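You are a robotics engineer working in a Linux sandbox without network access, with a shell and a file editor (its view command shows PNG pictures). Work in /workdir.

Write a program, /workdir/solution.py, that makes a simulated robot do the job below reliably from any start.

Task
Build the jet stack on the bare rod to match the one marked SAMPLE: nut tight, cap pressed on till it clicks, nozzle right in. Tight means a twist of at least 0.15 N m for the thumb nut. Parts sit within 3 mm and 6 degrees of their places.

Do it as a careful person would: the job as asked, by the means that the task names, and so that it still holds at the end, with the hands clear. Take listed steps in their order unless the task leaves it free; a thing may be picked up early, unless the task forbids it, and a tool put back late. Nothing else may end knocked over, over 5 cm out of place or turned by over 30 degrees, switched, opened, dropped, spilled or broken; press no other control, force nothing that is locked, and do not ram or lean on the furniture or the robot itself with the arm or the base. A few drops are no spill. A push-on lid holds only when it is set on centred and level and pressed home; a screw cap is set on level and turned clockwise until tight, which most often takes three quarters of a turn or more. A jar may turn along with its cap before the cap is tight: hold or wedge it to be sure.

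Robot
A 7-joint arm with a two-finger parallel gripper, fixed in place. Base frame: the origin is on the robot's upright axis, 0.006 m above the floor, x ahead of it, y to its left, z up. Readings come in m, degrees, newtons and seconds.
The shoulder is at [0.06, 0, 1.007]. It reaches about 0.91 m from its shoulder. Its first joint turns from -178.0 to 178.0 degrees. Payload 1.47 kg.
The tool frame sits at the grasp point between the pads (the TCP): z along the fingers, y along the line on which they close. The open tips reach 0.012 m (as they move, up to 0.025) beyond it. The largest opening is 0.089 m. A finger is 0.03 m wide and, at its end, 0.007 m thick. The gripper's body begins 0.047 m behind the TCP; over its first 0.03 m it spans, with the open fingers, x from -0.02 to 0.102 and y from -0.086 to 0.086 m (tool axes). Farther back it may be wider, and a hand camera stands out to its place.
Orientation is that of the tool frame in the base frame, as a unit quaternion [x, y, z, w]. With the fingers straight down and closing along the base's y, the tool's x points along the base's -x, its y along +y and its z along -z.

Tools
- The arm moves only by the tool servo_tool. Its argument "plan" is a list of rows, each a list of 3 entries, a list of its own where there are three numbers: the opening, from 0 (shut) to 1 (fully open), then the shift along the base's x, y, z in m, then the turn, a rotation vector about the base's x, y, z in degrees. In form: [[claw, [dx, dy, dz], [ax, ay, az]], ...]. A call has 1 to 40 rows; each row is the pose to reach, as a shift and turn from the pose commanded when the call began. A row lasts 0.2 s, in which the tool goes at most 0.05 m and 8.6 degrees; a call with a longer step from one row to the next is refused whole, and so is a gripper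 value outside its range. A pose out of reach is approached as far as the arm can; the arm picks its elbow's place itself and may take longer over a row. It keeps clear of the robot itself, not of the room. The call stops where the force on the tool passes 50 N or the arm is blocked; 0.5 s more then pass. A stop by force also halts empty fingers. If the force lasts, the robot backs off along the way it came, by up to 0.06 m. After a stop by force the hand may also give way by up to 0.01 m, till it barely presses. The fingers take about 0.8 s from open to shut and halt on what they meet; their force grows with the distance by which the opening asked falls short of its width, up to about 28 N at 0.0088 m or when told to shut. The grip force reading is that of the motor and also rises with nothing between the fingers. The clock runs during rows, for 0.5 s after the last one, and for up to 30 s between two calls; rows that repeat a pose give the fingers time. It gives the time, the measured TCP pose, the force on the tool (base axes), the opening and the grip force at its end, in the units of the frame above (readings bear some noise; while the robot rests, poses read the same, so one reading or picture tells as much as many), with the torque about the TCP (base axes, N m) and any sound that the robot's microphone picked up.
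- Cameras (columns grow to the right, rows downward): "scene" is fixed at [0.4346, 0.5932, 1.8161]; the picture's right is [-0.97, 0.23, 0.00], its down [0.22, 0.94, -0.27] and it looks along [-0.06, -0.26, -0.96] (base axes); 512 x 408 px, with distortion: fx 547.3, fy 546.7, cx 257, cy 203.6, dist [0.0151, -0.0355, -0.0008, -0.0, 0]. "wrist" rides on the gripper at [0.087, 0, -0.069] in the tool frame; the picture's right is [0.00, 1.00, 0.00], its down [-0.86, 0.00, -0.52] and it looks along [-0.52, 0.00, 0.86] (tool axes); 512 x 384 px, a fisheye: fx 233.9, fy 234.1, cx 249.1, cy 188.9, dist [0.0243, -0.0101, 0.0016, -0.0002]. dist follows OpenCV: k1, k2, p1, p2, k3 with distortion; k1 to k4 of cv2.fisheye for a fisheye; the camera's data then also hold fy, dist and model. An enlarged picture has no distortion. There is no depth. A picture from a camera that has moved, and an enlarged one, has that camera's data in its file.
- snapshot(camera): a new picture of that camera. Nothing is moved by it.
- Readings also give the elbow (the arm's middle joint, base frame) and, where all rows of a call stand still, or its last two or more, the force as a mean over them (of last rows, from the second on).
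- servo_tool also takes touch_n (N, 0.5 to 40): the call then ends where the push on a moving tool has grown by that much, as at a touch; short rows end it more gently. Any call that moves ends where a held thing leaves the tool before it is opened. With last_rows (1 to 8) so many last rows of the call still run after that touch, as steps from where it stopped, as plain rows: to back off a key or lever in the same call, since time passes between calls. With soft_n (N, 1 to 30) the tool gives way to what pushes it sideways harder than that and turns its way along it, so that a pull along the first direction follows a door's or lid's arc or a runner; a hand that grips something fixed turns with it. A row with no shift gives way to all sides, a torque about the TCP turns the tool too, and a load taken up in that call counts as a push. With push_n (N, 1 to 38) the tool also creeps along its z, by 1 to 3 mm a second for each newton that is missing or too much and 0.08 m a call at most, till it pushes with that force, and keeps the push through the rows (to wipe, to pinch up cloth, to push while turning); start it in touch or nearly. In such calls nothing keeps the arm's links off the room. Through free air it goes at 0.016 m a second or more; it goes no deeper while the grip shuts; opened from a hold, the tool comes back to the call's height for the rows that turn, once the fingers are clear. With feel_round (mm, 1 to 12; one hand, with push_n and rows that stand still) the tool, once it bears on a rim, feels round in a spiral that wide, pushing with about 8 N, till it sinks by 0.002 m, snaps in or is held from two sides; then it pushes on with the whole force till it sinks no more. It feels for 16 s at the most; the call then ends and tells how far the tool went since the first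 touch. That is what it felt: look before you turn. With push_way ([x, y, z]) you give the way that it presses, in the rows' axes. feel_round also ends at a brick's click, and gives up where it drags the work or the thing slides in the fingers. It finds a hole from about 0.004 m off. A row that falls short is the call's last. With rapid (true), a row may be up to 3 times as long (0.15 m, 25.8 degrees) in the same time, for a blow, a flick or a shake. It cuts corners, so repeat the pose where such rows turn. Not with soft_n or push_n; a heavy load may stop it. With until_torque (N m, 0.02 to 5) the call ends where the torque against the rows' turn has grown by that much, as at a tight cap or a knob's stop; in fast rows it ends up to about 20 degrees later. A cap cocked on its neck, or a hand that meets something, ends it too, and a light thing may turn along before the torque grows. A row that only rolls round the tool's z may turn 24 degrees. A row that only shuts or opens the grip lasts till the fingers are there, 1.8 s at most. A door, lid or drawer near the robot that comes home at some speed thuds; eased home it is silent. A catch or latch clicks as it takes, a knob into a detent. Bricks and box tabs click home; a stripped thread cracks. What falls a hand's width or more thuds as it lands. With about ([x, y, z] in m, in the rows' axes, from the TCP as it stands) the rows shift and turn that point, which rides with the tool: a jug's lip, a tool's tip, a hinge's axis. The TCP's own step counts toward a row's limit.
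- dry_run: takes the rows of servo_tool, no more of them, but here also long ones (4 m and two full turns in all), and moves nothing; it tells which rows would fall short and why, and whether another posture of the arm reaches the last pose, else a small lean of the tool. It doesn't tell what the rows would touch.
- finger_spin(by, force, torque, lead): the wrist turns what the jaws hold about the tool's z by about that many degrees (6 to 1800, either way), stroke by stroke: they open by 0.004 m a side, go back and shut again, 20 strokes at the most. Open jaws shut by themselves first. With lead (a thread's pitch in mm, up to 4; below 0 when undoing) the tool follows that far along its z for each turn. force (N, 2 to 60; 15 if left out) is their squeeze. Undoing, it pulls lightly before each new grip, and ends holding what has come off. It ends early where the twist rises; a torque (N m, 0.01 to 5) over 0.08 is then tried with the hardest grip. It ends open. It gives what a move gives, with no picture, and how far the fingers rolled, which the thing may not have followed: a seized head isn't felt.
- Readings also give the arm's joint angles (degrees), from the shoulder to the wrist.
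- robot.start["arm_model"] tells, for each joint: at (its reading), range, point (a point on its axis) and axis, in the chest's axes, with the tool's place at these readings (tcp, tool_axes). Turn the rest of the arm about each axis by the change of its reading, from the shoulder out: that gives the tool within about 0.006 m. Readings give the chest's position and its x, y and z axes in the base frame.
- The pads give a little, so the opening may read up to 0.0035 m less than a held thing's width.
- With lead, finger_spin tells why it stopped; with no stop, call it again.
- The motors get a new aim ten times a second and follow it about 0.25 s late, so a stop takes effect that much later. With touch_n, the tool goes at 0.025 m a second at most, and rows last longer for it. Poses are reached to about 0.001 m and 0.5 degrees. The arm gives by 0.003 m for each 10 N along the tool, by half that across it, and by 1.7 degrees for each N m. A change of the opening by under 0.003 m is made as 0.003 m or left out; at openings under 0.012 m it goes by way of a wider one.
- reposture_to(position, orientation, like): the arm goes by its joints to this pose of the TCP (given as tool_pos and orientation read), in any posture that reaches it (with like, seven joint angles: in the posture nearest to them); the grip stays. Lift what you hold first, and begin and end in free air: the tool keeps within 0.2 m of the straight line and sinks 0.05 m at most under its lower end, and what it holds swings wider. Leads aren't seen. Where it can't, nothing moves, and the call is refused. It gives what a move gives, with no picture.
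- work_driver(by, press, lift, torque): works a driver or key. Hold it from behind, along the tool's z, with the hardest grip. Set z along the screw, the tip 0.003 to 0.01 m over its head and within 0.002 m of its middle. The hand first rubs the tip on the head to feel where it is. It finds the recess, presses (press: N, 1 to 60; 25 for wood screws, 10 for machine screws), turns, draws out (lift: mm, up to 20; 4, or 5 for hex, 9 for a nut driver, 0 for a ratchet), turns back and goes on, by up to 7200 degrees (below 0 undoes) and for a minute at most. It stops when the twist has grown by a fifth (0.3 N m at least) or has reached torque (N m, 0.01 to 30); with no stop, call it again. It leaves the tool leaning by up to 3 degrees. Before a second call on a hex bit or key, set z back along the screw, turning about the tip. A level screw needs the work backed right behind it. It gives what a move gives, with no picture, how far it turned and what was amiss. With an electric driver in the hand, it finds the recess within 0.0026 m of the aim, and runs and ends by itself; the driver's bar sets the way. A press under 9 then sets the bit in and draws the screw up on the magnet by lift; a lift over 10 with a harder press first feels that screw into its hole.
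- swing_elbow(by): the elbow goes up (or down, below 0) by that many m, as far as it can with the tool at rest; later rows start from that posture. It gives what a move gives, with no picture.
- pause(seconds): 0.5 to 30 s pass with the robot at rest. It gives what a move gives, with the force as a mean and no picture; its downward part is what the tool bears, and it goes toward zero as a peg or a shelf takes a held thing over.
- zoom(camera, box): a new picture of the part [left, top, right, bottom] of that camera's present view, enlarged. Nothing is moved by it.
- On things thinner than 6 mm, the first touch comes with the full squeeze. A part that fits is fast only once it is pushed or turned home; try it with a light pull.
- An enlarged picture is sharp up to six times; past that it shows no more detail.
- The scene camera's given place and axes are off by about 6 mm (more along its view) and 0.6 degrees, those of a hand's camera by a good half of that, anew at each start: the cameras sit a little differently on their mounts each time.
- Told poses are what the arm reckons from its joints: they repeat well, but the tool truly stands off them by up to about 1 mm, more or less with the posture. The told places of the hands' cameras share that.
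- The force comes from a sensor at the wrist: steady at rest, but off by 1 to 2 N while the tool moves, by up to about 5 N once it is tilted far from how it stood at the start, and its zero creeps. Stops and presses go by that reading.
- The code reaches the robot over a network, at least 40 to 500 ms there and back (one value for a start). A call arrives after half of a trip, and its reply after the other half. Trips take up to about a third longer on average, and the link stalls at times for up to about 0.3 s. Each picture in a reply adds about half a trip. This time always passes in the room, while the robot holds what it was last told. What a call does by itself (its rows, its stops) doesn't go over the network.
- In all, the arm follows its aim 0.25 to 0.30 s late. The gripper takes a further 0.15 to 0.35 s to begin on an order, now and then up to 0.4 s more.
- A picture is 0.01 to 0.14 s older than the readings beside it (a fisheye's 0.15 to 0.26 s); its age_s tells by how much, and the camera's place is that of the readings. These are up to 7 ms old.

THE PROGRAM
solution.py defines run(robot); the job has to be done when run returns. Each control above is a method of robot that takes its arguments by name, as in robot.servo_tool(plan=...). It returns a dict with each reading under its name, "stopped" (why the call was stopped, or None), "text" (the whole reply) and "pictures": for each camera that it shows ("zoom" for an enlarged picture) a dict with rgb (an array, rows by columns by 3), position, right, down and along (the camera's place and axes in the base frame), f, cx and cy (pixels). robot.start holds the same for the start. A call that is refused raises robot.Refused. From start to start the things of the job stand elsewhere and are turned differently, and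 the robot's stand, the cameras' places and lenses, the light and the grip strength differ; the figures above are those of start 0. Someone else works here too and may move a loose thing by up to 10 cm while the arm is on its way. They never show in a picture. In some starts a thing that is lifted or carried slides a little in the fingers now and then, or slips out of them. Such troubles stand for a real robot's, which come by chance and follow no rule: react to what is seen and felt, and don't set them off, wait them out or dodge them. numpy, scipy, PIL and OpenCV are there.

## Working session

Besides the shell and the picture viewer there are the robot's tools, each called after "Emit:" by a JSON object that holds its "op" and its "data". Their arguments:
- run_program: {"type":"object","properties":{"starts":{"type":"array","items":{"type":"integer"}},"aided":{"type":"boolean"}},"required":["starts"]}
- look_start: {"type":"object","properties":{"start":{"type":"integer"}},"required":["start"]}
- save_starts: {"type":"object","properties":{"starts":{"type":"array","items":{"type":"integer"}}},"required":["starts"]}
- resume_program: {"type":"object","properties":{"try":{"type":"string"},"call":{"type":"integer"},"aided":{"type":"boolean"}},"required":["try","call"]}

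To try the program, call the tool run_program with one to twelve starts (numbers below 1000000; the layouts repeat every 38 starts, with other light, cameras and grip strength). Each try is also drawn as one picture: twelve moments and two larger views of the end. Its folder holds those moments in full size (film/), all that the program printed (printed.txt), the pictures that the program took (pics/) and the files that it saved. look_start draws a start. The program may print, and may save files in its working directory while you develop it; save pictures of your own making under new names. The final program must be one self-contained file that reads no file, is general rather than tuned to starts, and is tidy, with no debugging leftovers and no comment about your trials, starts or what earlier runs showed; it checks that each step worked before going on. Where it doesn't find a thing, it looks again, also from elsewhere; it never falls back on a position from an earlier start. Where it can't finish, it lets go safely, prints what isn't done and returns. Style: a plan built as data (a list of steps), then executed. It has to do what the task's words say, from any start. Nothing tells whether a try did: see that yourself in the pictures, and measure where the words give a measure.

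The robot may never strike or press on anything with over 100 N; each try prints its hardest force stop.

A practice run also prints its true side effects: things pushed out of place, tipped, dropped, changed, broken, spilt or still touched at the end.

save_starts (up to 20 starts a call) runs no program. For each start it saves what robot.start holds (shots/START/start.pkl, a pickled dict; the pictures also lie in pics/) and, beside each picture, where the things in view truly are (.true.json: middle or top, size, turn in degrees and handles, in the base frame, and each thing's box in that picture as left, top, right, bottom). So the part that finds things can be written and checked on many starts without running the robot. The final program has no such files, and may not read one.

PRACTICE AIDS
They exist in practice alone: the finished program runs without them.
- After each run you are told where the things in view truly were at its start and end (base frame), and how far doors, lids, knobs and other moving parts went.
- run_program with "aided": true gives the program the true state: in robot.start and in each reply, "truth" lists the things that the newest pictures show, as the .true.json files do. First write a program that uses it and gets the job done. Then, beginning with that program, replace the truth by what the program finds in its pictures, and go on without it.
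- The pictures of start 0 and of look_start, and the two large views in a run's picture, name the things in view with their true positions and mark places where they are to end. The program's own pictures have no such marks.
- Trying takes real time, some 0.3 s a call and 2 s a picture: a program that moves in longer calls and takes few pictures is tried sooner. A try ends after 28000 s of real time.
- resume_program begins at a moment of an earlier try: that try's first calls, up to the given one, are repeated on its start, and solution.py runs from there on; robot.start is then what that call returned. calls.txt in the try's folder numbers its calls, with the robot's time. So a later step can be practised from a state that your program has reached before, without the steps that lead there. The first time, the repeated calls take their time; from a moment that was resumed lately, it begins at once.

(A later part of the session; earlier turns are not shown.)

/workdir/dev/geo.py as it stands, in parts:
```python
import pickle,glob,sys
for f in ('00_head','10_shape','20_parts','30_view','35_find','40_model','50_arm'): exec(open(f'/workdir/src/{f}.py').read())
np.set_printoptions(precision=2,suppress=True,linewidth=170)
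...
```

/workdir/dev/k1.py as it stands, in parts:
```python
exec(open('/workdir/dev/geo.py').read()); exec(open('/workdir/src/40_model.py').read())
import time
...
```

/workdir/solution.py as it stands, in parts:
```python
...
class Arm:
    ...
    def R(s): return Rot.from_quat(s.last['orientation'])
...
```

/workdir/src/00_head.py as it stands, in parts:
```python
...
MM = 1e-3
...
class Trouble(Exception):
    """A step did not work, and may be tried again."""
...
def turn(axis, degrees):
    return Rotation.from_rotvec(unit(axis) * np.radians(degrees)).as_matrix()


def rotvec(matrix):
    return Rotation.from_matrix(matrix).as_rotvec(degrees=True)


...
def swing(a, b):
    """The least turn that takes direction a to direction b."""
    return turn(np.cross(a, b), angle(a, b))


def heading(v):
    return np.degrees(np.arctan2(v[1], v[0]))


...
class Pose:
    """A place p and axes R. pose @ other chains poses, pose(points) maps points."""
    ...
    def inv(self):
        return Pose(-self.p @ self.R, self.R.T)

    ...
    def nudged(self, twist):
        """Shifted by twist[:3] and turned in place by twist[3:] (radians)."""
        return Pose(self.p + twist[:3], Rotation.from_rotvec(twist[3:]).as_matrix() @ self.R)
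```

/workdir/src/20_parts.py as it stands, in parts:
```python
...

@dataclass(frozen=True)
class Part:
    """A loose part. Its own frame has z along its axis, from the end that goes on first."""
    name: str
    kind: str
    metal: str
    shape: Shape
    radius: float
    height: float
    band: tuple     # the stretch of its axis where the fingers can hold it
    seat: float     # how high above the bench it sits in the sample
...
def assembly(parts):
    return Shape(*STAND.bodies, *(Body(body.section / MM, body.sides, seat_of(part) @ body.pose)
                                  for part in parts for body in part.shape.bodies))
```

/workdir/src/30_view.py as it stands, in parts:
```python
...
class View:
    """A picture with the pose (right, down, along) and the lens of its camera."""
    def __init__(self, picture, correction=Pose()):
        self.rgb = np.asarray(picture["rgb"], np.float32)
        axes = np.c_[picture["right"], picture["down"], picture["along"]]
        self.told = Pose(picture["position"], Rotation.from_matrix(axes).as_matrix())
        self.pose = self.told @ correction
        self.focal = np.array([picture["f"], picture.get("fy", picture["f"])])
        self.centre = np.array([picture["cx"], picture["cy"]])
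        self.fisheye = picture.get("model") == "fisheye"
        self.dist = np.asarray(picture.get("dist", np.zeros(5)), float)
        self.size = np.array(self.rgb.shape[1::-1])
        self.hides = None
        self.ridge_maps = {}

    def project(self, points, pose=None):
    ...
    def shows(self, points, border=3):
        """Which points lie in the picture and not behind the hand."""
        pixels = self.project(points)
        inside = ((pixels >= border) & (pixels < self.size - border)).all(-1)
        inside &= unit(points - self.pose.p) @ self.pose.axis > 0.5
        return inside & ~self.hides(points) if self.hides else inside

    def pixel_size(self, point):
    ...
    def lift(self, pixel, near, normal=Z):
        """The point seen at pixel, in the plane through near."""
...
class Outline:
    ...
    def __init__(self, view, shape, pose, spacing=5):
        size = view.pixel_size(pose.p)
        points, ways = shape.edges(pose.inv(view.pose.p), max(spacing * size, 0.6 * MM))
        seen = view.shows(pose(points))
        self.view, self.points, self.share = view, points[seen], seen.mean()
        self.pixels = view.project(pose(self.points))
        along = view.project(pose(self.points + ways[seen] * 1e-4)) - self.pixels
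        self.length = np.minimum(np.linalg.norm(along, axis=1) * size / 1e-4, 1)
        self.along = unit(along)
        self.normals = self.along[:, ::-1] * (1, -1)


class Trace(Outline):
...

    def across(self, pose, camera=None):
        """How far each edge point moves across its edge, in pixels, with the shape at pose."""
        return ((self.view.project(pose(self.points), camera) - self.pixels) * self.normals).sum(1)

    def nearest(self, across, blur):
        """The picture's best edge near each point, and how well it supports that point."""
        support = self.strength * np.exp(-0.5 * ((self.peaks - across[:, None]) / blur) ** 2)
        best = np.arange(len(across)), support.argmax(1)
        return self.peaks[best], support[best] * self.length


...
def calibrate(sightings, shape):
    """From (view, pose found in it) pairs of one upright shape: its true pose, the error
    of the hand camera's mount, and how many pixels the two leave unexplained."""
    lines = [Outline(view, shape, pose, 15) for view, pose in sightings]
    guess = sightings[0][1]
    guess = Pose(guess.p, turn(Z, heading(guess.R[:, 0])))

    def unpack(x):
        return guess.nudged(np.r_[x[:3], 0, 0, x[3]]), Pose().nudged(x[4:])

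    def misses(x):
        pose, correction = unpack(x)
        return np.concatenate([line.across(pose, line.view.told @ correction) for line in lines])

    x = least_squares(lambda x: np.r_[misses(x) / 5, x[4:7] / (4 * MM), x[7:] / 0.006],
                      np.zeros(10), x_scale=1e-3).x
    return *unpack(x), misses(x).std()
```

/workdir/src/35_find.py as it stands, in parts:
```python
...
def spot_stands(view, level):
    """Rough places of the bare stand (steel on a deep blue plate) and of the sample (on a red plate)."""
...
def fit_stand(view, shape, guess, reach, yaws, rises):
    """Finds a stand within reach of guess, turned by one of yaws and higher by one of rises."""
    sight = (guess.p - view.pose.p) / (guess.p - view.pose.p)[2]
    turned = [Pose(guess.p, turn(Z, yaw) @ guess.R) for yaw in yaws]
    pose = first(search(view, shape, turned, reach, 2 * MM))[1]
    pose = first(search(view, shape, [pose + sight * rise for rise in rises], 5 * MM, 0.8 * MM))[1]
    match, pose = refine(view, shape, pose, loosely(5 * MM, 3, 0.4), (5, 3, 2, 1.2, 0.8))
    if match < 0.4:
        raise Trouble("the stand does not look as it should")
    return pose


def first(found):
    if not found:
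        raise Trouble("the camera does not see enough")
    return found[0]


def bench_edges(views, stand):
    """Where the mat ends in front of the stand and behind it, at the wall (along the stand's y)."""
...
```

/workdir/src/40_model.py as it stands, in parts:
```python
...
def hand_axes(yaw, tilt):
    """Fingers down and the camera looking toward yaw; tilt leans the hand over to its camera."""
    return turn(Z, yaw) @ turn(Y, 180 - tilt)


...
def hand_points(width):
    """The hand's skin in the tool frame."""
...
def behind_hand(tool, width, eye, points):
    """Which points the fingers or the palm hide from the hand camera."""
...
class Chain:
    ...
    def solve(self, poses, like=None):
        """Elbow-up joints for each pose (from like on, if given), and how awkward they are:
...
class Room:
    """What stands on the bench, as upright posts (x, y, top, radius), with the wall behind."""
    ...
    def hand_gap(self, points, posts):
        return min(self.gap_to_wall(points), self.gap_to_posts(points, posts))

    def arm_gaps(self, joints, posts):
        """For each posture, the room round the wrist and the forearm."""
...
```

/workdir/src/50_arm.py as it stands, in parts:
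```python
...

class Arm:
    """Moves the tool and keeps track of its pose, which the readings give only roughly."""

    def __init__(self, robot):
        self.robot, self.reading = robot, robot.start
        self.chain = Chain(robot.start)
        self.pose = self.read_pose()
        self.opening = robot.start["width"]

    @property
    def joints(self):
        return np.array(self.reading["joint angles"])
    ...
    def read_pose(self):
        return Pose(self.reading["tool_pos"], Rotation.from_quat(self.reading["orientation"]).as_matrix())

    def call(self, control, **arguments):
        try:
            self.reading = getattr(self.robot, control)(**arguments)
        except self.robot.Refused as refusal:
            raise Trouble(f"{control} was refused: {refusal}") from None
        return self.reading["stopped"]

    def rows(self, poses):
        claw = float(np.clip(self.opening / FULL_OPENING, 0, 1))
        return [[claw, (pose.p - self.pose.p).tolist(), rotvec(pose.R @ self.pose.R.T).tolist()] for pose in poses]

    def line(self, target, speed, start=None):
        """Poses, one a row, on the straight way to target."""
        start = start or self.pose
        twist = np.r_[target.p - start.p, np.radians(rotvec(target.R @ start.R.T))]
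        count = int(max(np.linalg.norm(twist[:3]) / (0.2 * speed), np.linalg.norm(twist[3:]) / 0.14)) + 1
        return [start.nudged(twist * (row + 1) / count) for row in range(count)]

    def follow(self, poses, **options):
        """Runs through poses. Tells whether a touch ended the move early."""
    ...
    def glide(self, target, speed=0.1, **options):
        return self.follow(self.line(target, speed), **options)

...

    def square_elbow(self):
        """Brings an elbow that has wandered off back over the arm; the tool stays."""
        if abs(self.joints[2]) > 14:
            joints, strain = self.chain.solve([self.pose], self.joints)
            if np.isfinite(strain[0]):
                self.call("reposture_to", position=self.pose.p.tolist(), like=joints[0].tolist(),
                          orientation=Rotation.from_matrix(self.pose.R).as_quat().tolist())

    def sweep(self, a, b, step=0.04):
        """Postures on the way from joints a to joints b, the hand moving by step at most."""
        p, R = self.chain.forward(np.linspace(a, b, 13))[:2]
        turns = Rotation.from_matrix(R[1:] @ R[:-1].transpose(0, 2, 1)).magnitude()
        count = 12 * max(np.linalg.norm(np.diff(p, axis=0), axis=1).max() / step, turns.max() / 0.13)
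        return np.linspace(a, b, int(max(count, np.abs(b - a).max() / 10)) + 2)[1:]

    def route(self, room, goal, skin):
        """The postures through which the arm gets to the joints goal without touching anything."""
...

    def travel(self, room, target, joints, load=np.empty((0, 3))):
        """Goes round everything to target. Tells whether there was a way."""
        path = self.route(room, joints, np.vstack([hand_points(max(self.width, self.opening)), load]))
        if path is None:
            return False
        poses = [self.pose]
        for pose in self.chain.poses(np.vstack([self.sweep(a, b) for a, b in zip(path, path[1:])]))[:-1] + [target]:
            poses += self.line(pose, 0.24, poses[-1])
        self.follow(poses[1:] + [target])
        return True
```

```bash
cd /workdir && python - <<'E'
import re
s=open('src/50_arm.py').read()
s=s.replace('''class Arm:
''','''@dataclass
class Way:
    """Tool poses to be passed in straight lines, one choice among many."""
    cost: float
    poses: list
    postures: np.ndarray = None


class Arm:
''',1)
s=s.replace('''        self.opening = robot.start["width"]

''','''        self.opening = robot.start["width"]
        self.rested = True

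''',1)
s=s.replace('''    def call(self, control, **arguments):
        try:
''','''    def call(self, control, **arguments):
        self.rested = control in ("pause", "snapshot", "zoom")
        try:
''',1)
s=s.replace('''    def rows(self, poses):''','''    def rest(self):
        if not self.rested:
            self.call("pause", seconds=0.5)

    def rows(self, poses):''',1)
s=s.replace('''    def sweep(self''','''    def ranked(self, ways):
        """The ways that the arm can follow, with its postures filled in, the best first."""
        joints, postures, strains = None, [], []
        for poses in zip(*(way.poses for way in ways)):
            joints, strain = self.chain.solve(poses, joints)
            postures.append(joints)
            strains.append(strain)
        for way, joints, strain in zip(ways, zip(*postures), zip(*strains)):
            way.postures = np.array(joints)
            way.cost += max(strain) + np.linalg.norm(joints[0] - self.joints) / 1000
        return sorted((way for way in ways if np.isfinite(way.cost)), key=lambda way: way.cost)

    def sweep(self''',1)
open('src/50_arm.py','w').write(s)
E
cat > src/60_look.py <<'E'


# ---------------------------------------------------------------- looking

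class Eyes:
    """Takes pictures with the hand camera."""

    def __init__(self, arm):
        self.arm = arm
        self.lens = View(arm.reading["pictures"]["wrist"])
        self.mount, self.count = arm.pose.inv @ self.lens.told, 1
        self.correction = Pose()

    def take(self, name, control, **arguments):
        self.arm.rest()
        self.arm.call(control, camera="wrist", **arguments)
        view, width = View(self.arm.reading["pictures"][name], self.correction), self.arm.width
        self.count += 1
        self.mount = self.mount.nudged(self.mount.twist_to(self.arm.read_pose().inv @ view.told) / self.count)
        view.tool = view.told @ self.mount.inv
        view.screens.append(lambda points: behind_hand(view.tool, width, view.pose.p, points))
        return view

    def wide(self):
        return self.take("wrist", "snapshot")

    def close(self, point, radius):
        """An enlarged picture of all that lies within radius of point."""
        camera = self.arm.pose @ self.mount @ self.correction
        disc = swing(Z, point - camera.p)[:, :2].T * radius
        pixels = self.lens.project(point + np.vstack([disc, -disc]), camera)
        half = int(np.clip(np.linalg.norm(pixels - pixels.mean(0), axis=1).max(), 42, self.lens.size.min() / 2))
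        centre = np.clip(pixels.mean(0), half, self.lens.size - half).astype(int)
        return self.take("zoom", "zoom", box=np.r_[centre - half, centre + half].tolist())

    def viewpoint(self, point, yaw, tilt, elevation, distance):
        """The tool pose from which the camera looks toward yaw and down on point."""
        axes = hand_axes(yaw, tilt)
        return Pose(point - turn(Z, yaw) @ turn(Y, elevation) @ X * distance - axes @ self.mount.p, axes)


class Scout:
    """Finds out where everything is."""
    USUAL_BENCH_HEIGHT = 0.75

    def __init__(self, robot):
        self.arm = Arm(robot)
        self.eyes = Eyes(self.arm)
        self.room = None

    def look_at(self, point, yaw, tilt, elevation, distance, yaw_cost=1.0):
        """Brings the camera to about that viewpoint."""
        room, skin = self.room, hand_points(self.arm.opening)
        ways = [Way(abs(aside) / 60 * yaw_cost + lower / 20,
                    [self.eyes.viewpoint(point, yaw + aside, tilt + lower / 2, elevation - lower, distance)])
                for aside in range(-180, 180, 15) for lower in (0, 15, 30) if elevation - lower > 10]
        posts = room.posts()
        for way in self.arm.ranked(ways):
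            if (room.hand_gap(way.poses[0](skin), posts) > 0.025 and room.arm_gaps(way.postures, posts).min() > 0.02
                    and self.arm.travel(room, way)):
                return
        raise Trouble("the camera cannot get there")

    def find_stands(self):
        """Maps the stands and the wall from high up, turning the hand if they are not in view."""
        for by in (0, 30, -60, 90, -120):
            try:
                if by:
                    self.arm.glide(Pose(self.arm.pose.p, turn(Z, by) @ self.arm.pose.R))
                view = self.eyes.wide()
                stand, sample = spot_stands(view, self.USUAL_BENCH_HEIGHT)
                rises = np.arange(-50, 51, 5) * MM
                stand = fit_stand(self.eyes.close(stand + Z * 0.08, 0.14), STAND, Pose(stand), 0.04,
                                  range(0, 360, 5), rises)
                sample = view.lift(view.project(sample), stand.p)
                sample = fit_stand(self.eyes.close(sample + Z * 0.08, 0.14), assembly(PARTS), Pose(sample, stand.R),
                                   0.05, (0,), (0,))
                stand, sample = upright(stand), upright(sample)
                self.room = Room(self.arm.chain, stand, sample, *bench_edges([view], stand))
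                return
            except Trouble as trouble:
                print(f"Looking again: {trouble}")
        raise Trouble("the stands were not found")

    def measure_stands(self):
        """Sights the bare stand from several sides, which also tells how the camera sits on its mount."""
        room, sightings = self.room, []
        centre = room.stand(Z * 0.085)
        for aside, tilt, elevation in ((-80, 30, 25), (-70, 0, 70), (-30, 15, 40), (30, 0, 55), (70, 0, 70), (80, 30, 25)):
            try:
                self.look_at(centre, heading(room.back) + aside, tilt, elevation, 0.27)
                view = self.eyes.close(centre, 0.115)
                sightings.append((view, fit_stand(view, STAND, room.stand, 0.025, (0,), np.arange(-20, 21, 2) * MM)))
            except Trouble as trouble:
                print(f"One sighting is left out: {trouble}")
        if len(sightings) < 4:
            raise Trouble("the stand was not seen from enough sides")
        stand, correction, unexplained = calibrate(sightings, STAND)
        note("calib", stand.p * 1e3, heading(stand.R[:, 0]), correction.p * 1e3, rotvec(correction.R), unexplained)
        if unexplained > 1.5:
            raise Trouble("the sightings of the stand disagree")
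        self.eyes.correction = correction
        room.stand, room.sample = stand, stand @ room.stand.inv @ room.sample
        self.look_at(room.sample(Z * 0.085), heading(room.back), 10, 45, 0.38)
        view = self.eyes.close(room.sample(Z * 0.085), 0.125)
        room.sample = upright(fit_stand(view, assembly(PARTS), room.sample, 0.025, (0,), np.arange(-20, 21, 2) * MM))
        room.front, room.wall = bench_edges([self.eyes.wide()], room.stand)
        note("room", (room.stand.inv @ room.sample).p * 1e3, rotvec((room.stand.inv @ room.sample).R), room.front, room.wall)
E
python - <<'E'
s=open('/workdir/src/00_head.py').read()
s+='''
    def twist_to(self, other):
        return np.r_[other.p - self.p, np.radians(rotvec(other.R @ self.R.T))]


def upright(pose):
    return Pose(pose.p, swing(pose.axis, Z) @ pose.R)
'''
open('/workdir/src/00_head.py','w').write(s)
s=open('/workdir/src/30_view.py').read()
s=s.replace("        self.hides = None\n","        self.tool = None\n        self.screens = []\n")
s=s.replace('''        return inside & ~self.hides(points) if self.hides else inside
''','''        for hides in self.screens:
            inside &= ~hides(points)
        return inside
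''').replace("and not behind the hand.","and not behind one of its screens.")
s=s.replace('''    guess = sightings[0][1]
    guess = Pose(guess.p, turn(Z, heading(guess.R[:, 0])))
''','''    guess = upright(sightings[0][1])
''')
open('/workdir/src/30_view.py','w').write(s)
s=open('/workdir/src/50_arm.py').read()
s=s.replace("twist = np.r_[target.p - start.p, np.radians(rotvec(target.R @ start.R.T))]","twist = start.twist_to(target)")
s=s.replace('''    def travel(self, room, target, joints, load=np.empty((0, 3))):
        """Goes round everything to target. Tells whether there was a way."""
        path = self.route(room, joints,''','''    def travel(self, room, way, load=np.empty((0, 3))):
        """Goes round everything to where way begins. Tells whether it could."""
        self.square_elbow()
        target = way.poses[0]
        path = self.route(room, way.postures[0],''')
open('/workdir/src/50_arm.py','w').write(s)
s=open('/workdir/src/35_find.py').read()
s=s.replace('''    if match < 0.4:
''','''    note("fit_stand", match, pose.p * 1e3, rotvec(pose.R))
    if match < 0.4:
''')
open('/workdir/src/35_find.py','w').write(s)
s=open('/workdir/dev/geo.py').read()
s=s.replace("for f in ('00_head','10_shape','20_parts','30_view','35_find','40_model','50_arm'): exec(open(f'/workdir/src/{f}.py').read())","for f in sorted(glob.glob('/workdir/src/*.py')): exec(compile(open(f).read(),f,'exec'))\ndef note(*a): print(*[round(float(x),3) if isinstance(x,(float,np.floating)) else x for x in a])")
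open('/workdir/dev/geo.py','w').write(s)
E
cat > dev/wrap.py <<'E'


# ---- development wrapper
import pickle as _pickle, time as _time, traceback as _tb
np.set_printoptions(precision=2, suppress=True, linewidth=200)
_LOG = []
_STATE = {}
def note(*a):
    _LOG.append(' '.join(str(round(float(x), 4) if isinstance(x, (float, np.floating)) else x) for x in a))
_print = print
def print(*a):
    note('PRINT', *a); _print(*a)
class _Tap:
    def __init__(s, r):
        s._r = r; s.start = r.start; s.Refused = r.Refused; s.rec = [('start', {}, s._strip(r.start))]; s.truth = r.start.get('truth')
    def _strip(s, d):
        d = dict(d); d['pictures'] = {k: {a: b for a, b in v.items() if a != 'rgb'} for k, v in (d.get('pictures') or {}).items()}; return d
    def __getattr__(s, name):
        f = getattr(s._r, name)
        def g(**k):
            try: r = f(**k)
            except s.Refused as e:
                s.rec.append((name, k, str(e))); note(f'#{len(s.rec)-1}', name, 'REFUSED', e); raise
            s.rec.append((name, k, s._strip(r)))
            o = {a: b for a, b in k.items() if a not in ('plan', 'camera', 'like', 'position', 'orientation')}
            if 'plan' in k: o['rows'] = len(k['plan']); o['d'] = (np.array(k['plan'][-1][1]) * 1e3).round(1).tolist()
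            if name in ('zoom', 'snapshot'): note(f'  #{len(s.rec)-1}', name, o)
            else: note(f'  #{len(s.rec)-1}', name, o, 't', r['t'], 'p', (np.array(r['tool_pos']) * 1e3).round(1), 'F', np.array(r['wrist_force']), 'M', np.array(r['moment']), 'w', round(r['width'] * 1e3, 1), r['finger_force'], 'J', np.round(r['joint angles']).astype(int), {a: b for a, b in r.items() if a not in _KNOWN} or '', ('STOP ' + r['stopped'][:150]) if r['stopped'] else '')
            return r
        return g
_KNOWN = ('stopped', 'text', 't', 'tool_pos', 'orientation', 'wrist_force', 'moment', 'width', 'finger_force', 'joint angles', 'elbow', 'chest position', 'chest axes', 'pictures', 'arm_model', 'truth')
_run = run
def run(robot):
    tap = _Tap(robot); t0 = _time.process_time()
    try: _run(tap)
    except Exception: print(_tb.format_exc()[-1200:])
    finally:
        note('cpu', _time.process_time() - t0)
        open('log.txt', 'w').write('\n'.join(_LOG) + '\n'); _pickle.dump(tap.rec, open('rec.pkl', 'wb'))
E
cat > dev/build.py <<'E'
"""build.py [extra.py | final]"""
import sys,glob,re,ast
src=''.join(open(f).read() for f in sorted(glob.glob('/workdir/src/*.py')))
if sys.argv[1:]==['final']:
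    drop=set()
    for n in ast.walk(ast.parse(src)):
        if isinstance(n,ast.Expr) and isinstance(n.value,ast.Call) and getattr(n.value.func,'id','')=='note': drop|=set(range(n.lineno,n.end_lineno+1))
    src=''.join(l for i,l in enumerate(src.splitlines(True),1) if i not in drop)
    src=re.sub(r'\n{4,}','\n\n\n',src)
else:
    for f in sys.argv[1:]: src+='\n\n'+open(f).read()
    src+=open('/workdir/dev/wrap.py').read()
compile(src,'solution.py','exec'); open('/workdir/solution.py','w').write(src); print(len(src.splitlines()),'lines')
E
cat > dev/x1.py <<'E'
def run(robot):
    s=Scout(robot); s.find_stands(); note('room0',s.room.front,s.room.wall); s.measure_stands(); room=s.room
    T=[t for t in robot.start['truth']]
    for x in (0,0.3,-0.3):
        s.look_at(room.stand((x,-0.02,0)),heading(room.back),0,72,0.39,0.3)
        v=s.eyes.wide(); note('survey',x)
        for t in T:
            c=np.array(t['centre'])
            if abs(np.clip(room.stand.inv(c)[0],-.3,.3)-x)<=0.15: s.eyes.close(c,0.05); note('part',t['name'])
E
python dev/build.py dev/x1.py
```

```text
1055 lines
```

Emit:
{"op": "run_program", "data": {"starts": [0,9], "aided": true}}

```text
start 0: the program ran to its end; ended at 1 s after 1 calls; force stops 0; side effects: none; picture: runs/009_start0/film.png
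truly, at the start (base frame, m): splash ring middle [0.337, 0.352, 0.739], turned 84.0 degrees; widest chimney middle [0.157, 0.491, 0.75], turned -150.0 degrees; widest skirt middle [0.447, 0.535, 0.744], turned -155.0 degrees; wide chimney middle [0.303, 0.589, 0.748], turned -175.0 degrees; wide skirt middle [0.066, 0.42, 0.744], turned -11.0 degrees; narrow chimney middle [0.139, 0.35, 0.747], turned -159.0 degrees; narrow skirt middle [0.618, 0.366, 0.744], turned -126.0 degrees; narrowest chimney middle [0.192, 0.41, 0.746], turned 67.0 degrees; narrowest skirt middle [0.067, 0.345, 0.741], turned 87.0 degrees; ejector nozzle middle [0.533, 0.467, 0.742], turned 0.0 degrees; thumb nut middle [0.47, 0.384, 0.741], turned 54.0 degrees; cold cap middle [0.724, 0.417, 0.741], turned -17.0 degrees
truly, at the end (base frame, m): splash ring middle [0.337, 0.352, 0.739], turned 84.0 degrees; widest chimney middle [0.157, 0.491, 0.75], turned -150.0 degrees; widest skirt middle [0.447, 0.535, 0.744], turned -155.0 degrees; wide chimney middle [0.303, 0.589, 0.748], turned -175.0 degrees; wide skirt middle [0.066, 0.42, 0.744], turned -11.0 degrees; narrow chimney middle [0.139, 0.35, 0.747], turned -159.0 degrees; narrow skirt middle [0.618, 0.366, 0.744], turned -126.0 degrees; narrowest chimney middle [0.192, 0.41, 0.746], turned 67.0 degrees; narrowest skirt middle [0.067, 0.345, 0.741], turned 87.0 degrees; ejector nozzle middle [0.533, 0.467, 0.742], turned 0.0 degrees; thumb nut middle [0.47, 0.384, 0.741], turned 54.0 degrees; cold cap middle [0.724, 0.417, 0.741], turned -17.0 degrees
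Traceback (most recent call last):
  File "solution.py", line 1051, in run
    try: _run(tap)
         ~~~~^^^^^
  File "solution.py", line 1009, in run
    s=Scout(robot); s.find_stands(); note('room0',s.room.front,s.room.wall); s.measure_stands(); room=s.room
                    ~~~~~~~~~~~~~^^
  File "solution.py", line 967, in find_stands
    view = self.eyes.wide()
  File "solution.py", line 922, in wide
    return self.take("wrist", "snapshot")
           ~~~~~~~~~^^^^^^^^^^^^^^^^^^^^^
  File "solution.py", line 914, in take
    view, width = View(self.arm.reading["pictures"][name], self.correction), self.arm.width
                                                                             ^^^^^^^^^^^^^^
  File "solution.py", line 754, in width
    return self.reading["width"]
           ~~~~~~~~~~~~^^^^^^^^^
KeyError: 'width'

start 9: the program ran to its end; ended at 1 s after 1 calls; force stops 0; side effects: none; picture: runs/009_start9/film.png
truly, at the start (base frame, m): splash ring middle [0.262, 0.326, 0.742], turned 114.0 degrees; widest chimney middle [0.282, 0.234, 0.753], turned -72.0 degrees; widest skirt middle [0.51, -0.131, 0.747], turned 56.0 degrees; wide chimney middle [0.518, -0.022, 0.751], turned -135.0 degrees; wide skirt middle [0.511, 0.213, 0.747], turned 95.0 degrees; narrow chimney middle [0.209, 0.541, 0.75], turned 116.0 degrees; narrow skirt middle [0.561, 0.317, 0.747], turned 50.0 degrees; narrowest chimney middle [0.621, 0.068, 0.749], turned -86.0 degrees; narrowest skirt middle [0.348, 0.526, 0.744], turned -37.0 degrees; ejector nozzle middle [0.631, 0.207, 0.745], turned -81.0 degrees; thumb nut middle [0.434, 0.103, 0.744], turned -82.0 degrees; cold cap middle [0.56, 0.087, 0.744], turned 9.0 degrees
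truly, at the end (base frame, m): splash ring middle [0.262, 0.326, 0.742], turned 114.0 degrees; widest chimney middle [0.282, 0.234, 0.753], turned -72.0 degrees; widest skirt middle [0.51, -0.131, 0.747], turned 56.0 degrees; wide chimney middle [0.518, -0.022, 0.751], turned -135.0 degrees; wide skirt middle [0.511, 0.213, 0.747], turned 95.0 degrees; narrow chimney middle [0.209, 0.541, 0.75], turned 116.0 degrees; narrow skirt middle [0.561, 0.317, 0.747], turned 50.0 degrees; narrowest chimney middle [0.621, 0.068, 0.749], turned -86.0 degrees; narrowest skirt middle [0.348, 0.526, 0.744], turned -37.0 degrees; ejector nozzle middle [0.631, 0.207, 0.745], turned -81.0 degrees; thumb nut middle [0.434, 0.103, 0.744], turned -82.0 degrees; cold cap middle [0.56, 0.087, 0.744], turned 9.0 degrees
Traceback (most recent call last):
  File "solution.py", line 1051, in run
    try: _run(tap)
         ~~~~^^^^^
  File "solution.py", line 1009, in run
    s=Scout(robot); s.find_stands(); note('room0',s.room.front,s.room.wall); s.measure_stands(); room=s.room
                    ~~~~~~~~~~~~~^^
  File "solution.py", line 967, in find_stands
    view = self.eyes.wide()
  File "solution.py", line 922, in wide
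    return self.take("wrist", "snapshot")
           ~~~~~~~~~^^^^^^^^^^^^^^^^^^^^^
  File "solution.py", line 914, in take
    view, width = View(self.arm.reading["pictures"][name], self.correction), self.arm.width
                                                                             ^^^^^^^^^^^^^^
  File "solution.py", line 754, in width
    return self.reading["width"]
           ~~~~~~~~~~~~^^^^^^^^^
KeyError: 'width'
```

```bash
cd /workdir && python - <<'E'
s=open('src/60_look.py').read()
s=s.replace('''        self.arm.call(control, camera="wrist", **arguments)
        view, width = View(self.arm.reading["pictures"][name], self.correction), self.arm.width
''','''        reply = getattr(self.arm.robot, control)(camera="wrist", **arguments)
        view, width = View(reply["pictures"][name], self.correction), self.arm.width
''')
open('src/60_look.py','w').write(s)
s=open('src/50_arm.py').read()
s=s.replace('control in ("pause", "snapshot", "zoom")','control == "pause"')
open('src/50_arm.py','w').write(s)
E
python dev/build.py dev/x1.py
```

```text
1055 lines
```

Emit:
{"op": "run_program", "data": {"starts": [0], "aided": true}}

```text
start 0: the program ran to its end; ended at 46 s after 25 calls; force stops 0; side effects: none; picture: runs/010_start0/film.png
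truly, at the start (base frame, m): splash ring middle [0.337, 0.352, 0.739], turned 84.0 degrees; widest chimney middle [0.157, 0.491, 0.75], turned -150.0 degrees; widest skirt middle [0.447, 0.535, 0.744], turned -155.0 degrees; wide chimney middle [0.303, 0.589, 0.748], turned -175.0 degrees; wide skirt middle [0.066, 0.42, 0.744], turned -11.0 degrees; narrow chimney middle [0.139, 0.35, 0.747], turned -159.0 degrees; narrow skirt middle [0.618, 0.366, 0.744], turned -126.0 degrees; narrowest chimney middle [0.192, 0.41, 0.746], turned 67.0 degrees; narrowest skirt middle [0.067, 0.345, 0.741], turned 87.0 degrees; ejector nozzle middle [0.533, 0.467, 0.742], turned 0.0 degrees; thumb nut middle [0.47, 0.384, 0.741], turned 54.0 degrees; cold cap middle [0.724, 0.417, 0.741], turned -17.0 degrees
truly, at the end (base frame, m): splash ring middle [0.337, 0.352, 0.739], turned 84.0 degrees; widest chimney middle [0.157, 0.491, 0.75], turned -150.0 degrees; widest skirt middle [0.447, 0.535, 0.744], turned -155.0 degrees; wide chimney middle [0.303, 0.589, 0.748], turned -175.0 degrees; wide skirt middle [0.066, 0.42, 0.744], turned -11.0 degrees; narrow chimney middle [0.139, 0.35, 0.747], turned -159.0 degrees; narrow skirt middle [0.618, 0.366, 0.744], turned -126.0 degrees; narrowest chimney middle [0.192, 0.41, 0.746], turned 67.0 degrees; narrowest skirt middle [0.067, 0.345, 0.741], turned 87.0 degrees; ejector nozzle middle [0.533, 0.467, 0.742], turned 0.0 degrees; thumb nut middle [0.47, 0.384, 0.741], turned 54.0 degrees; cold cap middle [0.724, 0.417, 0.741], turned -17.0 degrees
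~~~~~~~~~^^
    self.f = self.fun_wrapped(xp_copy(self.x))
             ~~~~~~~~~~~~~~~~^^^^^^^^^^^^^^^^^
    return np.atleast_1d(self.fun(x))
                         ~~~~~~~~^^^
    return self.f(x, *self.args, **self.kwargs)
           ~~~~~~^^^^^^^^^^^^^^^^^^^^^^^^^^^^^^
  File "solution.py", line 431, in <lambda>
    x = least_squares(lambda x: np.r_[misses(x) / 5, x[4:7] / (4 * MM), x[7:] / 0.006],
                                      ~~~~~~^^^
  File "solution.py", line 429, in misses
    return np.concatenate([line.across(pose, line.view.told @ correction) for line in lines])
                           ^^^^^^^^^^^
AttributeError: 'Outline' object has no attribute 'across'
```

```bash
cd /workdir && cat runs/010_start0/log.txt | cut -c1-220
```

```text
  #1 snapshot {}
  #2 zoom {'box': [295, 12, 441, 158]}
fit_stand 0.8036 [334.08 463.51 738.47] [-0.24 -0.09 -3.54]
  #3 zoom {'box': [358, 0, 494, 136]}
fit_stand 0.7656 [192.2  597.05 738.51] [-0.27 -0.08 -3.54]
room0 -0.216 0.176
  #4 servo_tool {'rows': 14, 'd': [-193.6, 204.8, -255.1]} t 7.2 p [199.4 448.  921.1] F [-0.3  0.   0.1] M [ 0.   -0.03  0.01] w 88.8 0.0 J [ 57   0  27 130 -39  51 -77] {"joints allow a turn about the tool's z of": [25
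  #5 pause {'seconds': 0.5} t 8.6 p [199.9 448.1 920.1] F [-0.3  0.4  0.2] M [-0.06 -0.01 -0.02] w 88.8 0.0 J [ 57   0  27 130 -39  50 -77] {'mean force': [-0.24, 0.19, 0.07]} 
  #6 zoom {'box': [154, 109, 344, 299]}
fit_stand 0.7773 [331.87 463.73 736.1 ] [-0.12 -0.1  -3.62]
  #7 reposture_to {} t 11.3 p [199.9 448.1 920.3] F [-0.2  0.3  0.3] M [-0.04  0.01 -0.01] w 88.8 0.2 J [ 57   0  27 130 -39  50 -77]  
  #8 servo_tool {'rows': 7, 'd': [128.5, 13.6, 86.8]} t 13.7 p [ 329.2  462.3 1007.5] F [0.2 0.  0. ] M [0.   0.03 0.  ] w 88.8 0.0 J [  42   12   20   96   -4   72 -134] {"joints allow a turn about the tool's z of": [31
  #9 pause {'seconds': 0.5} t 15.0 p [ 328.8  462.1 1007.9] F [ 0.2 -0.1  0. ] M [0.02 0.04 0.  ] w 88.8 0.1 J [  42   12   20   96   -4   72 -134] {'mean force': [0.2, -0.04, 0.02]} 
  #10 zoom {'box': [153, 48, 345, 240]}
fit_stand 0.7358 [333.91 463.3  738.04] [-0.18  0.05 -3.55]
  #11 reposture_to {} t 17.7 p [ 329.1  461.6 1007.5] F [ 0.1 -0.1  0. ] M [0.01 0.   0.  ] w 88.8 0.1 J [  57   11    3   96    0   72 -136]  
  #12 servo_tool {'rows': 6, 'd': [-73.4, -68.0, -55.4]} t 19.8 p [254.8 393.8 952. ] F [-0.2  0.2 -0.1] M [-0.04 -0.03  0.  ] w 88.8 0.0 J [  60  -14    6  138   -7   42 -151] {"joints allow a turn about the tool's z of
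  #13 pause {'seconds': 0.5} t 21.2 p [255.1 394.  951.9] F [-0.2  0.2 -0.2] M [-0.03 -0.03  0.  ] w 88.8 0.0 J [  60  -14    6  138   -7   42 -151] {'mean force': [-0.16, 0.24, -0.13]} 
  #14 zoom {'box': [155, 110, 343, 298]}
fit_stand 0.7757 [333.58 461.21 736.96] [-0.07 -0.18 -3.65]
  #15 servo_tool {'rows': 21, 'd': [59.5, 9.5, 14.7]} t 27.5 p [314.5 403.7 967. ] F [0.  0.1 0. ] M [-0.01 -0.01 -0.01] w 88.8 0.2 J [ 44  -3  15 122  -3  55  -7] {"joints allow a turn about the tool's z of": [180.0, -1
  #16 servo_tool {'rows': 19, 'd': [49.6, -1.0, 8.0]} t 32.4 p [364.7 402.2 975.1] F [-0.1 -0.1 -0.2] M [ 0.02 -0.02 -0.01] w 88.8 0.2 J [ 41   6  12 108  -2  66 118] {"joints allow a turn about the tool's z of": [60.0, 
  #17 pause {'seconds': 0.5} t 33.8 p [364.5 402.5 974.8] F [ 0.1  0.2 -0.1] M [-0.02  0.01  0.  ] w 88.8 0.0 J [ 41   6  12 108  -2  66 118] {'mean force': [0.09, 0.09, -0.02]} 
  #18 zoom {'box': [154, 109, 344, 299]}
fit_stand 0.7703 [338.34 459.98 738.46] [-0.13 -0.26 -3.58]
  #19 servo_tool {'rows': 7, 'd': [-25.2, 58.7, 32.5]} t 37.3 p [ 338.7  461.6 1007.6] F [ 0.1 -0.1  0.2] M [0.01 0.   0.  ] w 88.8 0.0 J [43 13 18 95 -4 73 85] {"joints allow a turn about the tool's z of": [90.0, -290.0
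  #20 pause {'seconds': 0.5} t 38.7 p [ 338.9  461.3 1007.6] F [ 0.1 -0.2  0.1] M [0.02 0.01 0.  ] w 88.8 0.1 J [43 13 18 95 -4 73 85] {'mean force': [0.03, -0.09, 0.07]} 
  #21 zoom {'box': [153, 48, 345, 240]}
fit_stand 0.7327 [340.14 461.7  737.4 ] [-0.02 -0.22 -3.58]
  #22 reposture_to {} t 41.2 p [ 339.6  461.1 1007.3] F [ 0.  -0.2  0.1] M [ 0.02  0.01 -0.01] w 88.8 0.0 J [57 12  2 95  0 72 82]  
  #23 servo_tool {'rows': 6, 'd': [113.3, -62.2, -86.9]} t 43.5 p [452.3 399.  920.6] F [ 0.1  0.  -0.3] M [ 0.01  0.03 -0.01] w 88.8 0.0 J [34 30  0 86 27 80 55] {"joints allow a turn about the tool's z of": [130.0, -28
  #24 pause {'seconds': 0.5} t 44.9 p [452.3 399.1 920.8] F [0.  0.2 0. ] M [-0.03  0.    0.  ] w 88.8 0.1 J [35 30  0 86 27 80 55] {'mean force': [0.16, 0.11, -0.07]} 
  #25 zoom {'box': [154, 109, 344, 299]}
fit_stand 0.8121 [341.07 460.65 735.52] [ 0.1   0.05 -3.58]
PRINT ~~~~~~~~~^^
    self.f = self.fun_wrapped(xp_copy(self.x))
             ~~~~~~~~~~~~~~~~^^^^^^^^^^^^^^^^^
    return np.atleast_1d(self.fun(x))
                         ~~~~~~~~^^^
    return self.f(x, *self.args, **self.kwargs)
           ~~~~~~^^^^^^^^^^^^^^^^^^^^^^^^^^^^^^
  File "solution.py", line 431, in <lambda>
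    x = least_squares(lambda x: np.r_[misses(x) / 5, x[4:7] / (4 * MM), x[7:] / 0.006],
                                      ~~~~~~^^^
  File "solution.py", line 429, in misses
    return np.concatenate([line.across(pose, line.view.told @ correction) for line in lines])
                           ^^^^^^^^^^^
AttributeError: 'Outline' object has no attribute 'across'

cpu 5.9745
```

```bash
cd /workdir && python - <<'E'
import re
s=open('src/30_view.py').read()
a=s.index('    def across(self'); b=s.index('    def nearest(self')
m=s[a:b]; s=s[:a]+s[b:]
s=s.replace('''        self.normals = self.along[:, ::-1] * (1, -1)

''','''        self.normals = self.along[:, ::-1] * (1, -1)

'''+m,1)
open('src/30_view.py','w').write(s)
s=open('src/50_arm.py').read()
a=s.index('    def square_elbow(self'); b=s.index('    def ranked(self')
s=s[:a]+s[b:]; s=s.replace("        self.square_elbow()\n","")
open('src/50_arm.py','w').write(s)
s=open('dev/wrap.py').read()
s=s.replace("'arm_model', 'truth')","'arm_model', 'truth', \"joints allow a turn about the tool's z of\")").replace("[-1200:]","[-500:]")
open('dev/wrap.py','w').write(s)
E
python dev/build.py dev/x1.py
```

```text
1046 lines
```

Emit:
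{"op": "run_program", "data": {"starts": [9,1], "aided": true}}

```text
start 9: the program ran to its end; ended at 70 s after 28 calls; force stops 0; side effects: none; picture: runs/011_start9/film.png
truly, at the start (base frame, m): splash ring middle [0.262, 0.326, 0.742], turned 114.0 degrees; widest chimney middle [0.282, 0.234, 0.753], turned -72.0 degrees; widest skirt middle [0.51, -0.131, 0.747], turned 56.0 degrees; wide chimney middle [0.518, -0.022, 0.751], turned -135.0 degrees; wide skirt middle [0.511, 0.213, 0.747], turned 95.0 degrees; narrow chimney middle [0.209, 0.541, 0.75], turned 116.0 degrees; narrow skirt middle [0.561, 0.317, 0.747], turned 50.0 degrees; narrowest chimney middle [0.621, 0.068, 0.749], turned -86.0 degrees; narrowest skirt middle [0.348, 0.526, 0.744], turned -37.0 degrees; ejector nozzle middle [0.631, 0.207, 0.745], turned -81.0 degrees; thumb nut middle [0.434, 0.103, 0.744], turned -82.0 degrees; cold cap middle [0.56, 0.087, 0.744], turned 9.0 degrees
truly, at the end (base frame, m): splash ring middle [0.262, 0.326, 0.742], turned 114.0 degrees; widest chimney middle [0.282, 0.234, 0.753], turned -72.0 degrees; widest skirt middle [0.51, -0.131, 0.747], turned 56.0 degrees; wide chimney middle [0.518, -0.022, 0.751], turned -135.0 degrees; wide skirt middle [0.511, 0.213, 0.747], turned 95.0 degrees; narrow chimney middle [0.209, 0.541, 0.75], turned 116.0 degrees; narrow skirt middle [0.561, 0.317, 0.747], turned 50.0 degrees; narrowest chimney middle [0.621, 0.068, 0.749], turned -86.0 degrees; narrowest skirt middle [0.348, 0.526, 0.744], turned -37.0 degrees; ejector nozzle middle [0.631, 0.207, 0.745], turned -81.0 degrees; thumb nut middle [0.434, 0.103, 0.744], turned -82.0 degrees; cold cap middle [0.56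, 0.087, 0.744], turned 9.0 degrees
m.front,s.room.wall); s.measure_stands(); room=s.room
                                                                             ~~~~~~~~~~~~~~~~^^
  File "solution.py", line 995, in measure_stands
    room.front, room.wall = bench_edges([self.eyes.wide()], room.stand)
                            ~~~~~~~~~~~^^^^^^^^^^^^^^^^^^^^^^^^^^^^^^^^
  File "solution.py", line 519, in bench_edges
    raise Trouble("the bench's edges are not in view")
<run_path>.Trouble: the bench's edges are not in view

start 1: the program ran to its end; ended at 56 s after 32 calls; force stops 0; side effects: none; picture: runs/011_start1/film.png
truly, at the start (base frame, m): splash ring middle [0.301, 0.04, 0.738], turned 103.0 degrees; widest chimney middle [0.31, -0.344, 0.749], turned 77.0 degrees; widest skirt middle [0.359, -0.463, 0.743], turned 71.0 degrees; wide chimney middle [0.328, -0.1, 0.747], turned -6.0 degrees; wide skirt middle [0.433, 0.104, 0.743], turned 59.0 degrees; narrow chimney middle [0.469, -0.026, 0.746], turned -144.0 degrees; narrow skirt middle [0.556, -0.372, 0.743], turned -111.0 degrees; narrowest chimney middle [0.497, -0.094, 0.745], turned -138.0 degrees; narrowest skirt middle [0.589, -0.243, 0.74], turned 129.0 degrees; ejector nozzle middle [0.482, -0.35, 0.741], turned -120.0 degrees; thumb nut middle [0.281, -0.605, 0.74], turned 93.0 degrees; cold cap middle [0.503, -0.502, 0.74], turned 12.0 degrees
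truly, at the end (base frame, m): splash ring middle [0.301, 0.04, 0.738], turned 103.0 degrees; widest chimney middle [0.31, -0.344, 0.749], turned 77.0 degrees; widest skirt middle [0.359, -0.463, 0.743], turned 71.0 degrees; wide chimney middle [0.328, -0.1, 0.747], turned -6.0 degrees; wide skirt middle [0.433, 0.104, 0.743], turned 59.0 degrees; narrow chimney middle [0.469, -0.026, 0.746], turned -144.0 degrees; narrow skirt middle [0.556, -0.372, 0.743], turned -111.0 degrees; narrowest chimney middle [0.497, -0.094, 0.745], turned -138.0 degrees; narrowest skirt middle [0.589, -0.243, 0.74], turned 129.0 degrees; ejector nozzle middle [0.482, -0.35, 0.741], turned -120.0 degrees; thumb nut middle [0.281, -0.605, 0.74], turned 93.0 degrees; cold cap middle [0.503, -0.502, 0.74], turned 12.0 degrees
Looking again: the camera does not see enough
m.front,s.room.wall); s.measure_stands(); room=s.room
                                                                             ~~~~~~~~~~~~~~~~^^
  File "solution.py", line 995, in measure_stands
    room.front, room.wall = bench_edges([self.eyes.wide()], room.stand)
                            ~~~~~~~~~~~^^^^^^^^^^^^^^^^^^^^^^^^^^^^^^^^
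  File "solution.py", line 519, in bench_edges
    raise Trouble("the bench's edges are not in view")
<run_path>.Trouble: the bench's edges are not in view
```

```bash
cd /workdir && cat runs/011_start9/log.txt | grep -v 'pause\|zoom\|^part' | cut -c1-220; grep -v '^  #\|^part' runs/011_start1/log.txt
```

```text
  #1 snapshot {}
fit_stand 0.8142 [408.96 285.15 741.04] [  0.07   0.08 -56.68]
fit_stand 0.7859 [430.83 478.53 743.09] [  0.     0.08 -56.51]
room0 -0.22 0.178
  #4 servo_tool {'rows': 24, 'd': [90.2, 185.6, -92.2]} t 9.1 p [ 441.7   67.3 1089.7] F [-0.2 -0.5  0. ] M [ 0.09 -0.03  0.01] w 88.7 0.1 J [-43 -21  47 109   6  89  25]  
  #5 servo_tool {'rows': 23, 'd': [-125.4, 316.2, -166.6]} t 14.6 p [315.6 383.  923.2] F [-0.1 -0.5  0.2] M [ 0.08 -0.02  0.04] w 88.7 0.1 J [  7  26  72 112 -48  86 -38]  
fit_stand 0.7671 [414.19 288.64 736.96] [  0.01   0.12 -56.71]
  #8 servo_tool {'rows': 10, 'd': [88.0, -94.8, 87.0]} t 20.1 p [ 404.1  288.  1010.6] F [0.1 0.2 0.3] M [-0.02  0.02  0.  ] w 88.7 0.1 J [-49  36 106 114 -35  80 -76]  
fit_stand 0.7762 [413.79 286.96 740.42] [  0.18   0.21 -56.75]
  #11 servo_tool {'rows': 17, 'd': [-98.3, 17.8, -55.4]} t 26.9 p [305.8 306.7 955.7] F [ 0.1 -0.1  0.3] M [0.02 0.04 0.01] w 88.7 0.0 J [-50  41 120 135 -52  76 -73]  
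fit_stand 0.8068 [411.23 284.9  738.33] [  0.09   0.03 -56.79]
  #14 servo_tool {'rows': 24, 'd': [-5.2, -155.3, -94.0]} t 35.1 p [301.1 150.8 861. ] F [ 0.  -0.1  0.3] M [0.04 0.01 0.01] w 88.7 0.0 J [-13  -4  63 141 -22  74  51]  
  #15 servo_tool {'rows': 23, 'd': [77.8, 73.0, 116.8]} t 40.6 p [378.  224.3 977.6] F [-0.4  0.1  0.1] M [-0.02 -0.05  0.01] w 88.7 0.1 J [-21 -25  49 131  21  68 134]  
fit_stand 0.7769 [411.9  276.1  739.85] [  0.04   0.22 -56.8 ]
  #18 servo_tool {'rows': 8, 'd': [32.0, 55.5, 32.5]} t 45.6 p [ 411.3  279.4 1010.2] F [ 0.  -0.1 -0.1] M [0.01 0.01 0.01] w 88.7 0.0 J [-16  -9  52 116   8  70 109]  
fit_stand 0.7679 [415.99 273.42 740.29] [ -0.32   0.12 -56.83]
  #21 servo_tool {'rows': 7, 'd': [52.1, -118.3, -87.0]} t 50.4 p [462.2 160.7 922.8] F [0.1 0.  0.1] M [-0.01  0.01  0.01] w 88.7 0.0 J [-25   2  33 125  31  65  59]  
fit_stand 0.8318 [418.12 271.79 737.43] [ -0.1    0.03 -56.72]
calib [417.54 280.56 736.9 ] -56.9942 [-1.6   3.34  6.45] [-0.09 -0.26  0.07] 0.3614
  #24 servo_tool {'rows': 21, 'd': [-75.3, 128.3, 49.7]} t 58.1 p [386.8 289.8 972.9] F [-0.4  0.3  0. ] M [-0.03 -0.05  0.02] w 88.7 0.0 J [ -9  -9  45 123  16  65 -61]  
  #25 servo_tool {'rows': 18, 'd': [-90.4, 90.7, 66.2]} t 62.6 p [ 297.1  380.  1038.9] F [ 0.1 -0.1  0.2] M [0.02 0.03 0.  ] w 88.7 0.2 J [  15  -18   40  121    8   63 -162]  
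fit_stand 0.8029 [439.46 473.92 738.56] [ -0.17   0.15 -57.02]
  #28 snapshot {}
PRINT m.front,s.room.wall); s.measure_stands(); room=s.room
                                                                             ~~~~~~~~~~~~~~~~^^
  File "solution.py", line 995, in measure_stands
    room.front, room.wall = bench_edges([self.eyes.wide()], room.stand)
                            ~~~~~~~~~~~^^^^^^^^^^^^^^^^^^^^^^^^^^^^^^^^
  File "solution.py", line 519, in bench_edges
    raise Trouble("the bench's edges are not in view")
<run_path>.Trouble: the bench's edges are not in view

cpu 10.5621
fit_stand 0.6385 [ 442.07 -247.28  734.23] [   0.09    0.14 -102.63]
PRINT Looking again: the camera does not see enough
fit_stand 0.6679 [ 442.63 -246.39  734.24] [   0.11    0.25 -102.76]
fit_stand 0.6912 [ 596.82 -128.48  735.58] [   0.07    0.32 -102.8 ]
room0 -0.216 0.178
fit_stand 0.6547 [ 439.24 -246.    732.65] [  -0.01   -0.17 -102.65]
fit_stand 0.6713 [ 439.28 -247.21  731.03] [   0.02   -0.13 -102.78]
fit_stand 0.6663 [ 439.35 -246.59  732.09] [   0.     -0.08 -102.69]
fit_stand 0.6988 [ 442.71 -247.57  731.59] [   0.11    0.2  -102.81]
fit_stand 0.6725 [ 443.51 -245.74  730.97] [   0.05    0.36 -102.8 ]
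fit_stand 0.675 [ 444.06 -246.2   732.94] [   0.17    0.3  -102.71]
calib [ 441.51 -245.69  732.71] -102.7101 [ 2.9   0.69 -0.76] [ 0.17 -0.1  -0.1 ] 0.4009
fit_stand 0.6843 [ 595.59 -126.39  733.88] [   0.04    0.23 -102.71]
PRINT m.front,s.room.wall); s.measure_stands(); room=s.room
                                                                             ~~~~~~~~~~~~~~~~^^
  File "solution.py", line 995, in measure_stands
    room.front, room.wall = bench_edges([self.eyes.wide()], room.stand)
                            ~~~~~~~~~~~^^^^^^^^^^^^^^^^^^^^^^^^^^^^^^^^
  File "solution.py", line 519, in bench_edges
    raise Trouble("the bench's edges are not in view")
<run_path>.Trouble: the bench's edges are not in view

cpu 12.5276
```

```bash
cd /workdir && cat > dev/x2.py <<'E'
def run(robot):
    a=Arm(robot)
    def show(t): note(t,np.array(a.reading['elbow'])*1e3,a.joints, 'plan',a.chain.solve([a.pose])[0][0].round())
    show('start')
    for i in range(2):
        a.call('swing_elbow',by=0.3); show('swing'); note(a.reading['text'][:300])
    for i in range(2):
        a.call('pause',seconds=2); show('pause')
    for i in range(3):
        a.follow([a.pose]*10); show('still')
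    for i in range(3):
        a.glide(a.pose+Z*0.05,0.02); show('up'); a.glide(a.pose+Z*-0.05,0.02); show('down')
    p0=a.pose
    for i in range(3):
        a.glide(Pose((.404,.288,1.01),hand_axes(heading(-p0.R[:,0])-40,0)),0.2); show('there'); a.glide(p0,0.2); show('back')
    j=a.chain.solve([a.pose+Z*.05])[0][0]
    a.call("reposture_to", position=(a.pose.p+Z*.05).tolist(), like=j.tolist(),orientation=Rotation.from_matrix(a.pose.R).as_quat().tolist()); a.pose=a.read_pose(); show('repost')
    for i in range(2):
        a.glide(Pose((.404,.288,1.01),hand_axes(heading(-p0.R[:,0])-40,0)),0.2); show('there'); a.glide(p0,0.2); show('back')
    r=robot.dry_run(plan=a.rows([a.pose+X*0.1,a.pose+X*0.5])); note(r)
E
sed -i "s/if name in ('zoom', 'snapshot')/if name in ('zoom', 'snapshot', 'dry_run')/" dev/wrap.py; python dev/build.py dev/x2.py
```

```text
1057 lines
```

Emit:
{"op": "resume_program", "data": {"try": "011_start9", "call": 11}}

```text
start 9: the program ran to its end; ended at 91 s after 25 calls; force stops 0; side effects: none; picture: runs/012_start9/film.png
truly, at the start (base frame, m): splash ring middle [0.262, 0.326, 0.742], turned 114.0 degrees; widest chimney middle [0.282, 0.234, 0.753], turned -72.0 degrees; widest skirt middle [0.51, -0.131, 0.747], turned 56.0 degrees; wide chimney middle [0.518, -0.022, 0.751], turned -135.0 degrees; wide skirt middle [0.511, 0.213, 0.747], turned 95.0 degrees; narrow chimney middle [0.209, 0.541, 0.75], turned 116.0 degrees; narrow skirt middle [0.561, 0.317, 0.747], turned 50.0 degrees; narrowest chimney middle [0.621, 0.068, 0.749], turned -86.0 degrees; narrowest skirt middle [0.348, 0.526, 0.744], turned -37.0 degrees; ejector nozzle middle [0.631, 0.207, 0.745], turned -81.0 degrees; thumb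 nut middle [0.434, 0.103, 0.744], turned -82.0 degrees; cold cap middle [0.56, 0.087, 0.744], turned 9.0 degrees
truly, at the end (base frame, m): splash ring middle [0.262, 0.326, 0.742], turned 114.0 degrees; widest chimney middle [0.282, 0.234, 0.753], turned -72.0 degrees; widest skirt middle [0.51, -0.131, 0.747], turned 56.0 degrees; wide chimney middle [0.518, -0.022, 0.751], turned -135.0 degrees; wide skirt middle [0.511, 0.213, 0.747], turned 95.0 degrees; narrow chimney middle [0.209, 0.541, 0.75], turned 116.0 degrees; narrow skirt middle [0.561, 0.317, 0.747], turned 50.0 degrees; narrowest chimney middle [0.621, 0.068, 0.749], turned -86.0 degrees; narrowest skirt middle [0.348, 0.526, 0.744], turned -37.0 degrees; ejector nozzle middle [0.631, 0.207, 0.745], turned -81.0 degrees; thumb nut middle [0.434, 0.103, 0.744], turned -82.0 degrees; cold cap middle [0.56, 0.087, 0.744], turned 9.0 degrees
```

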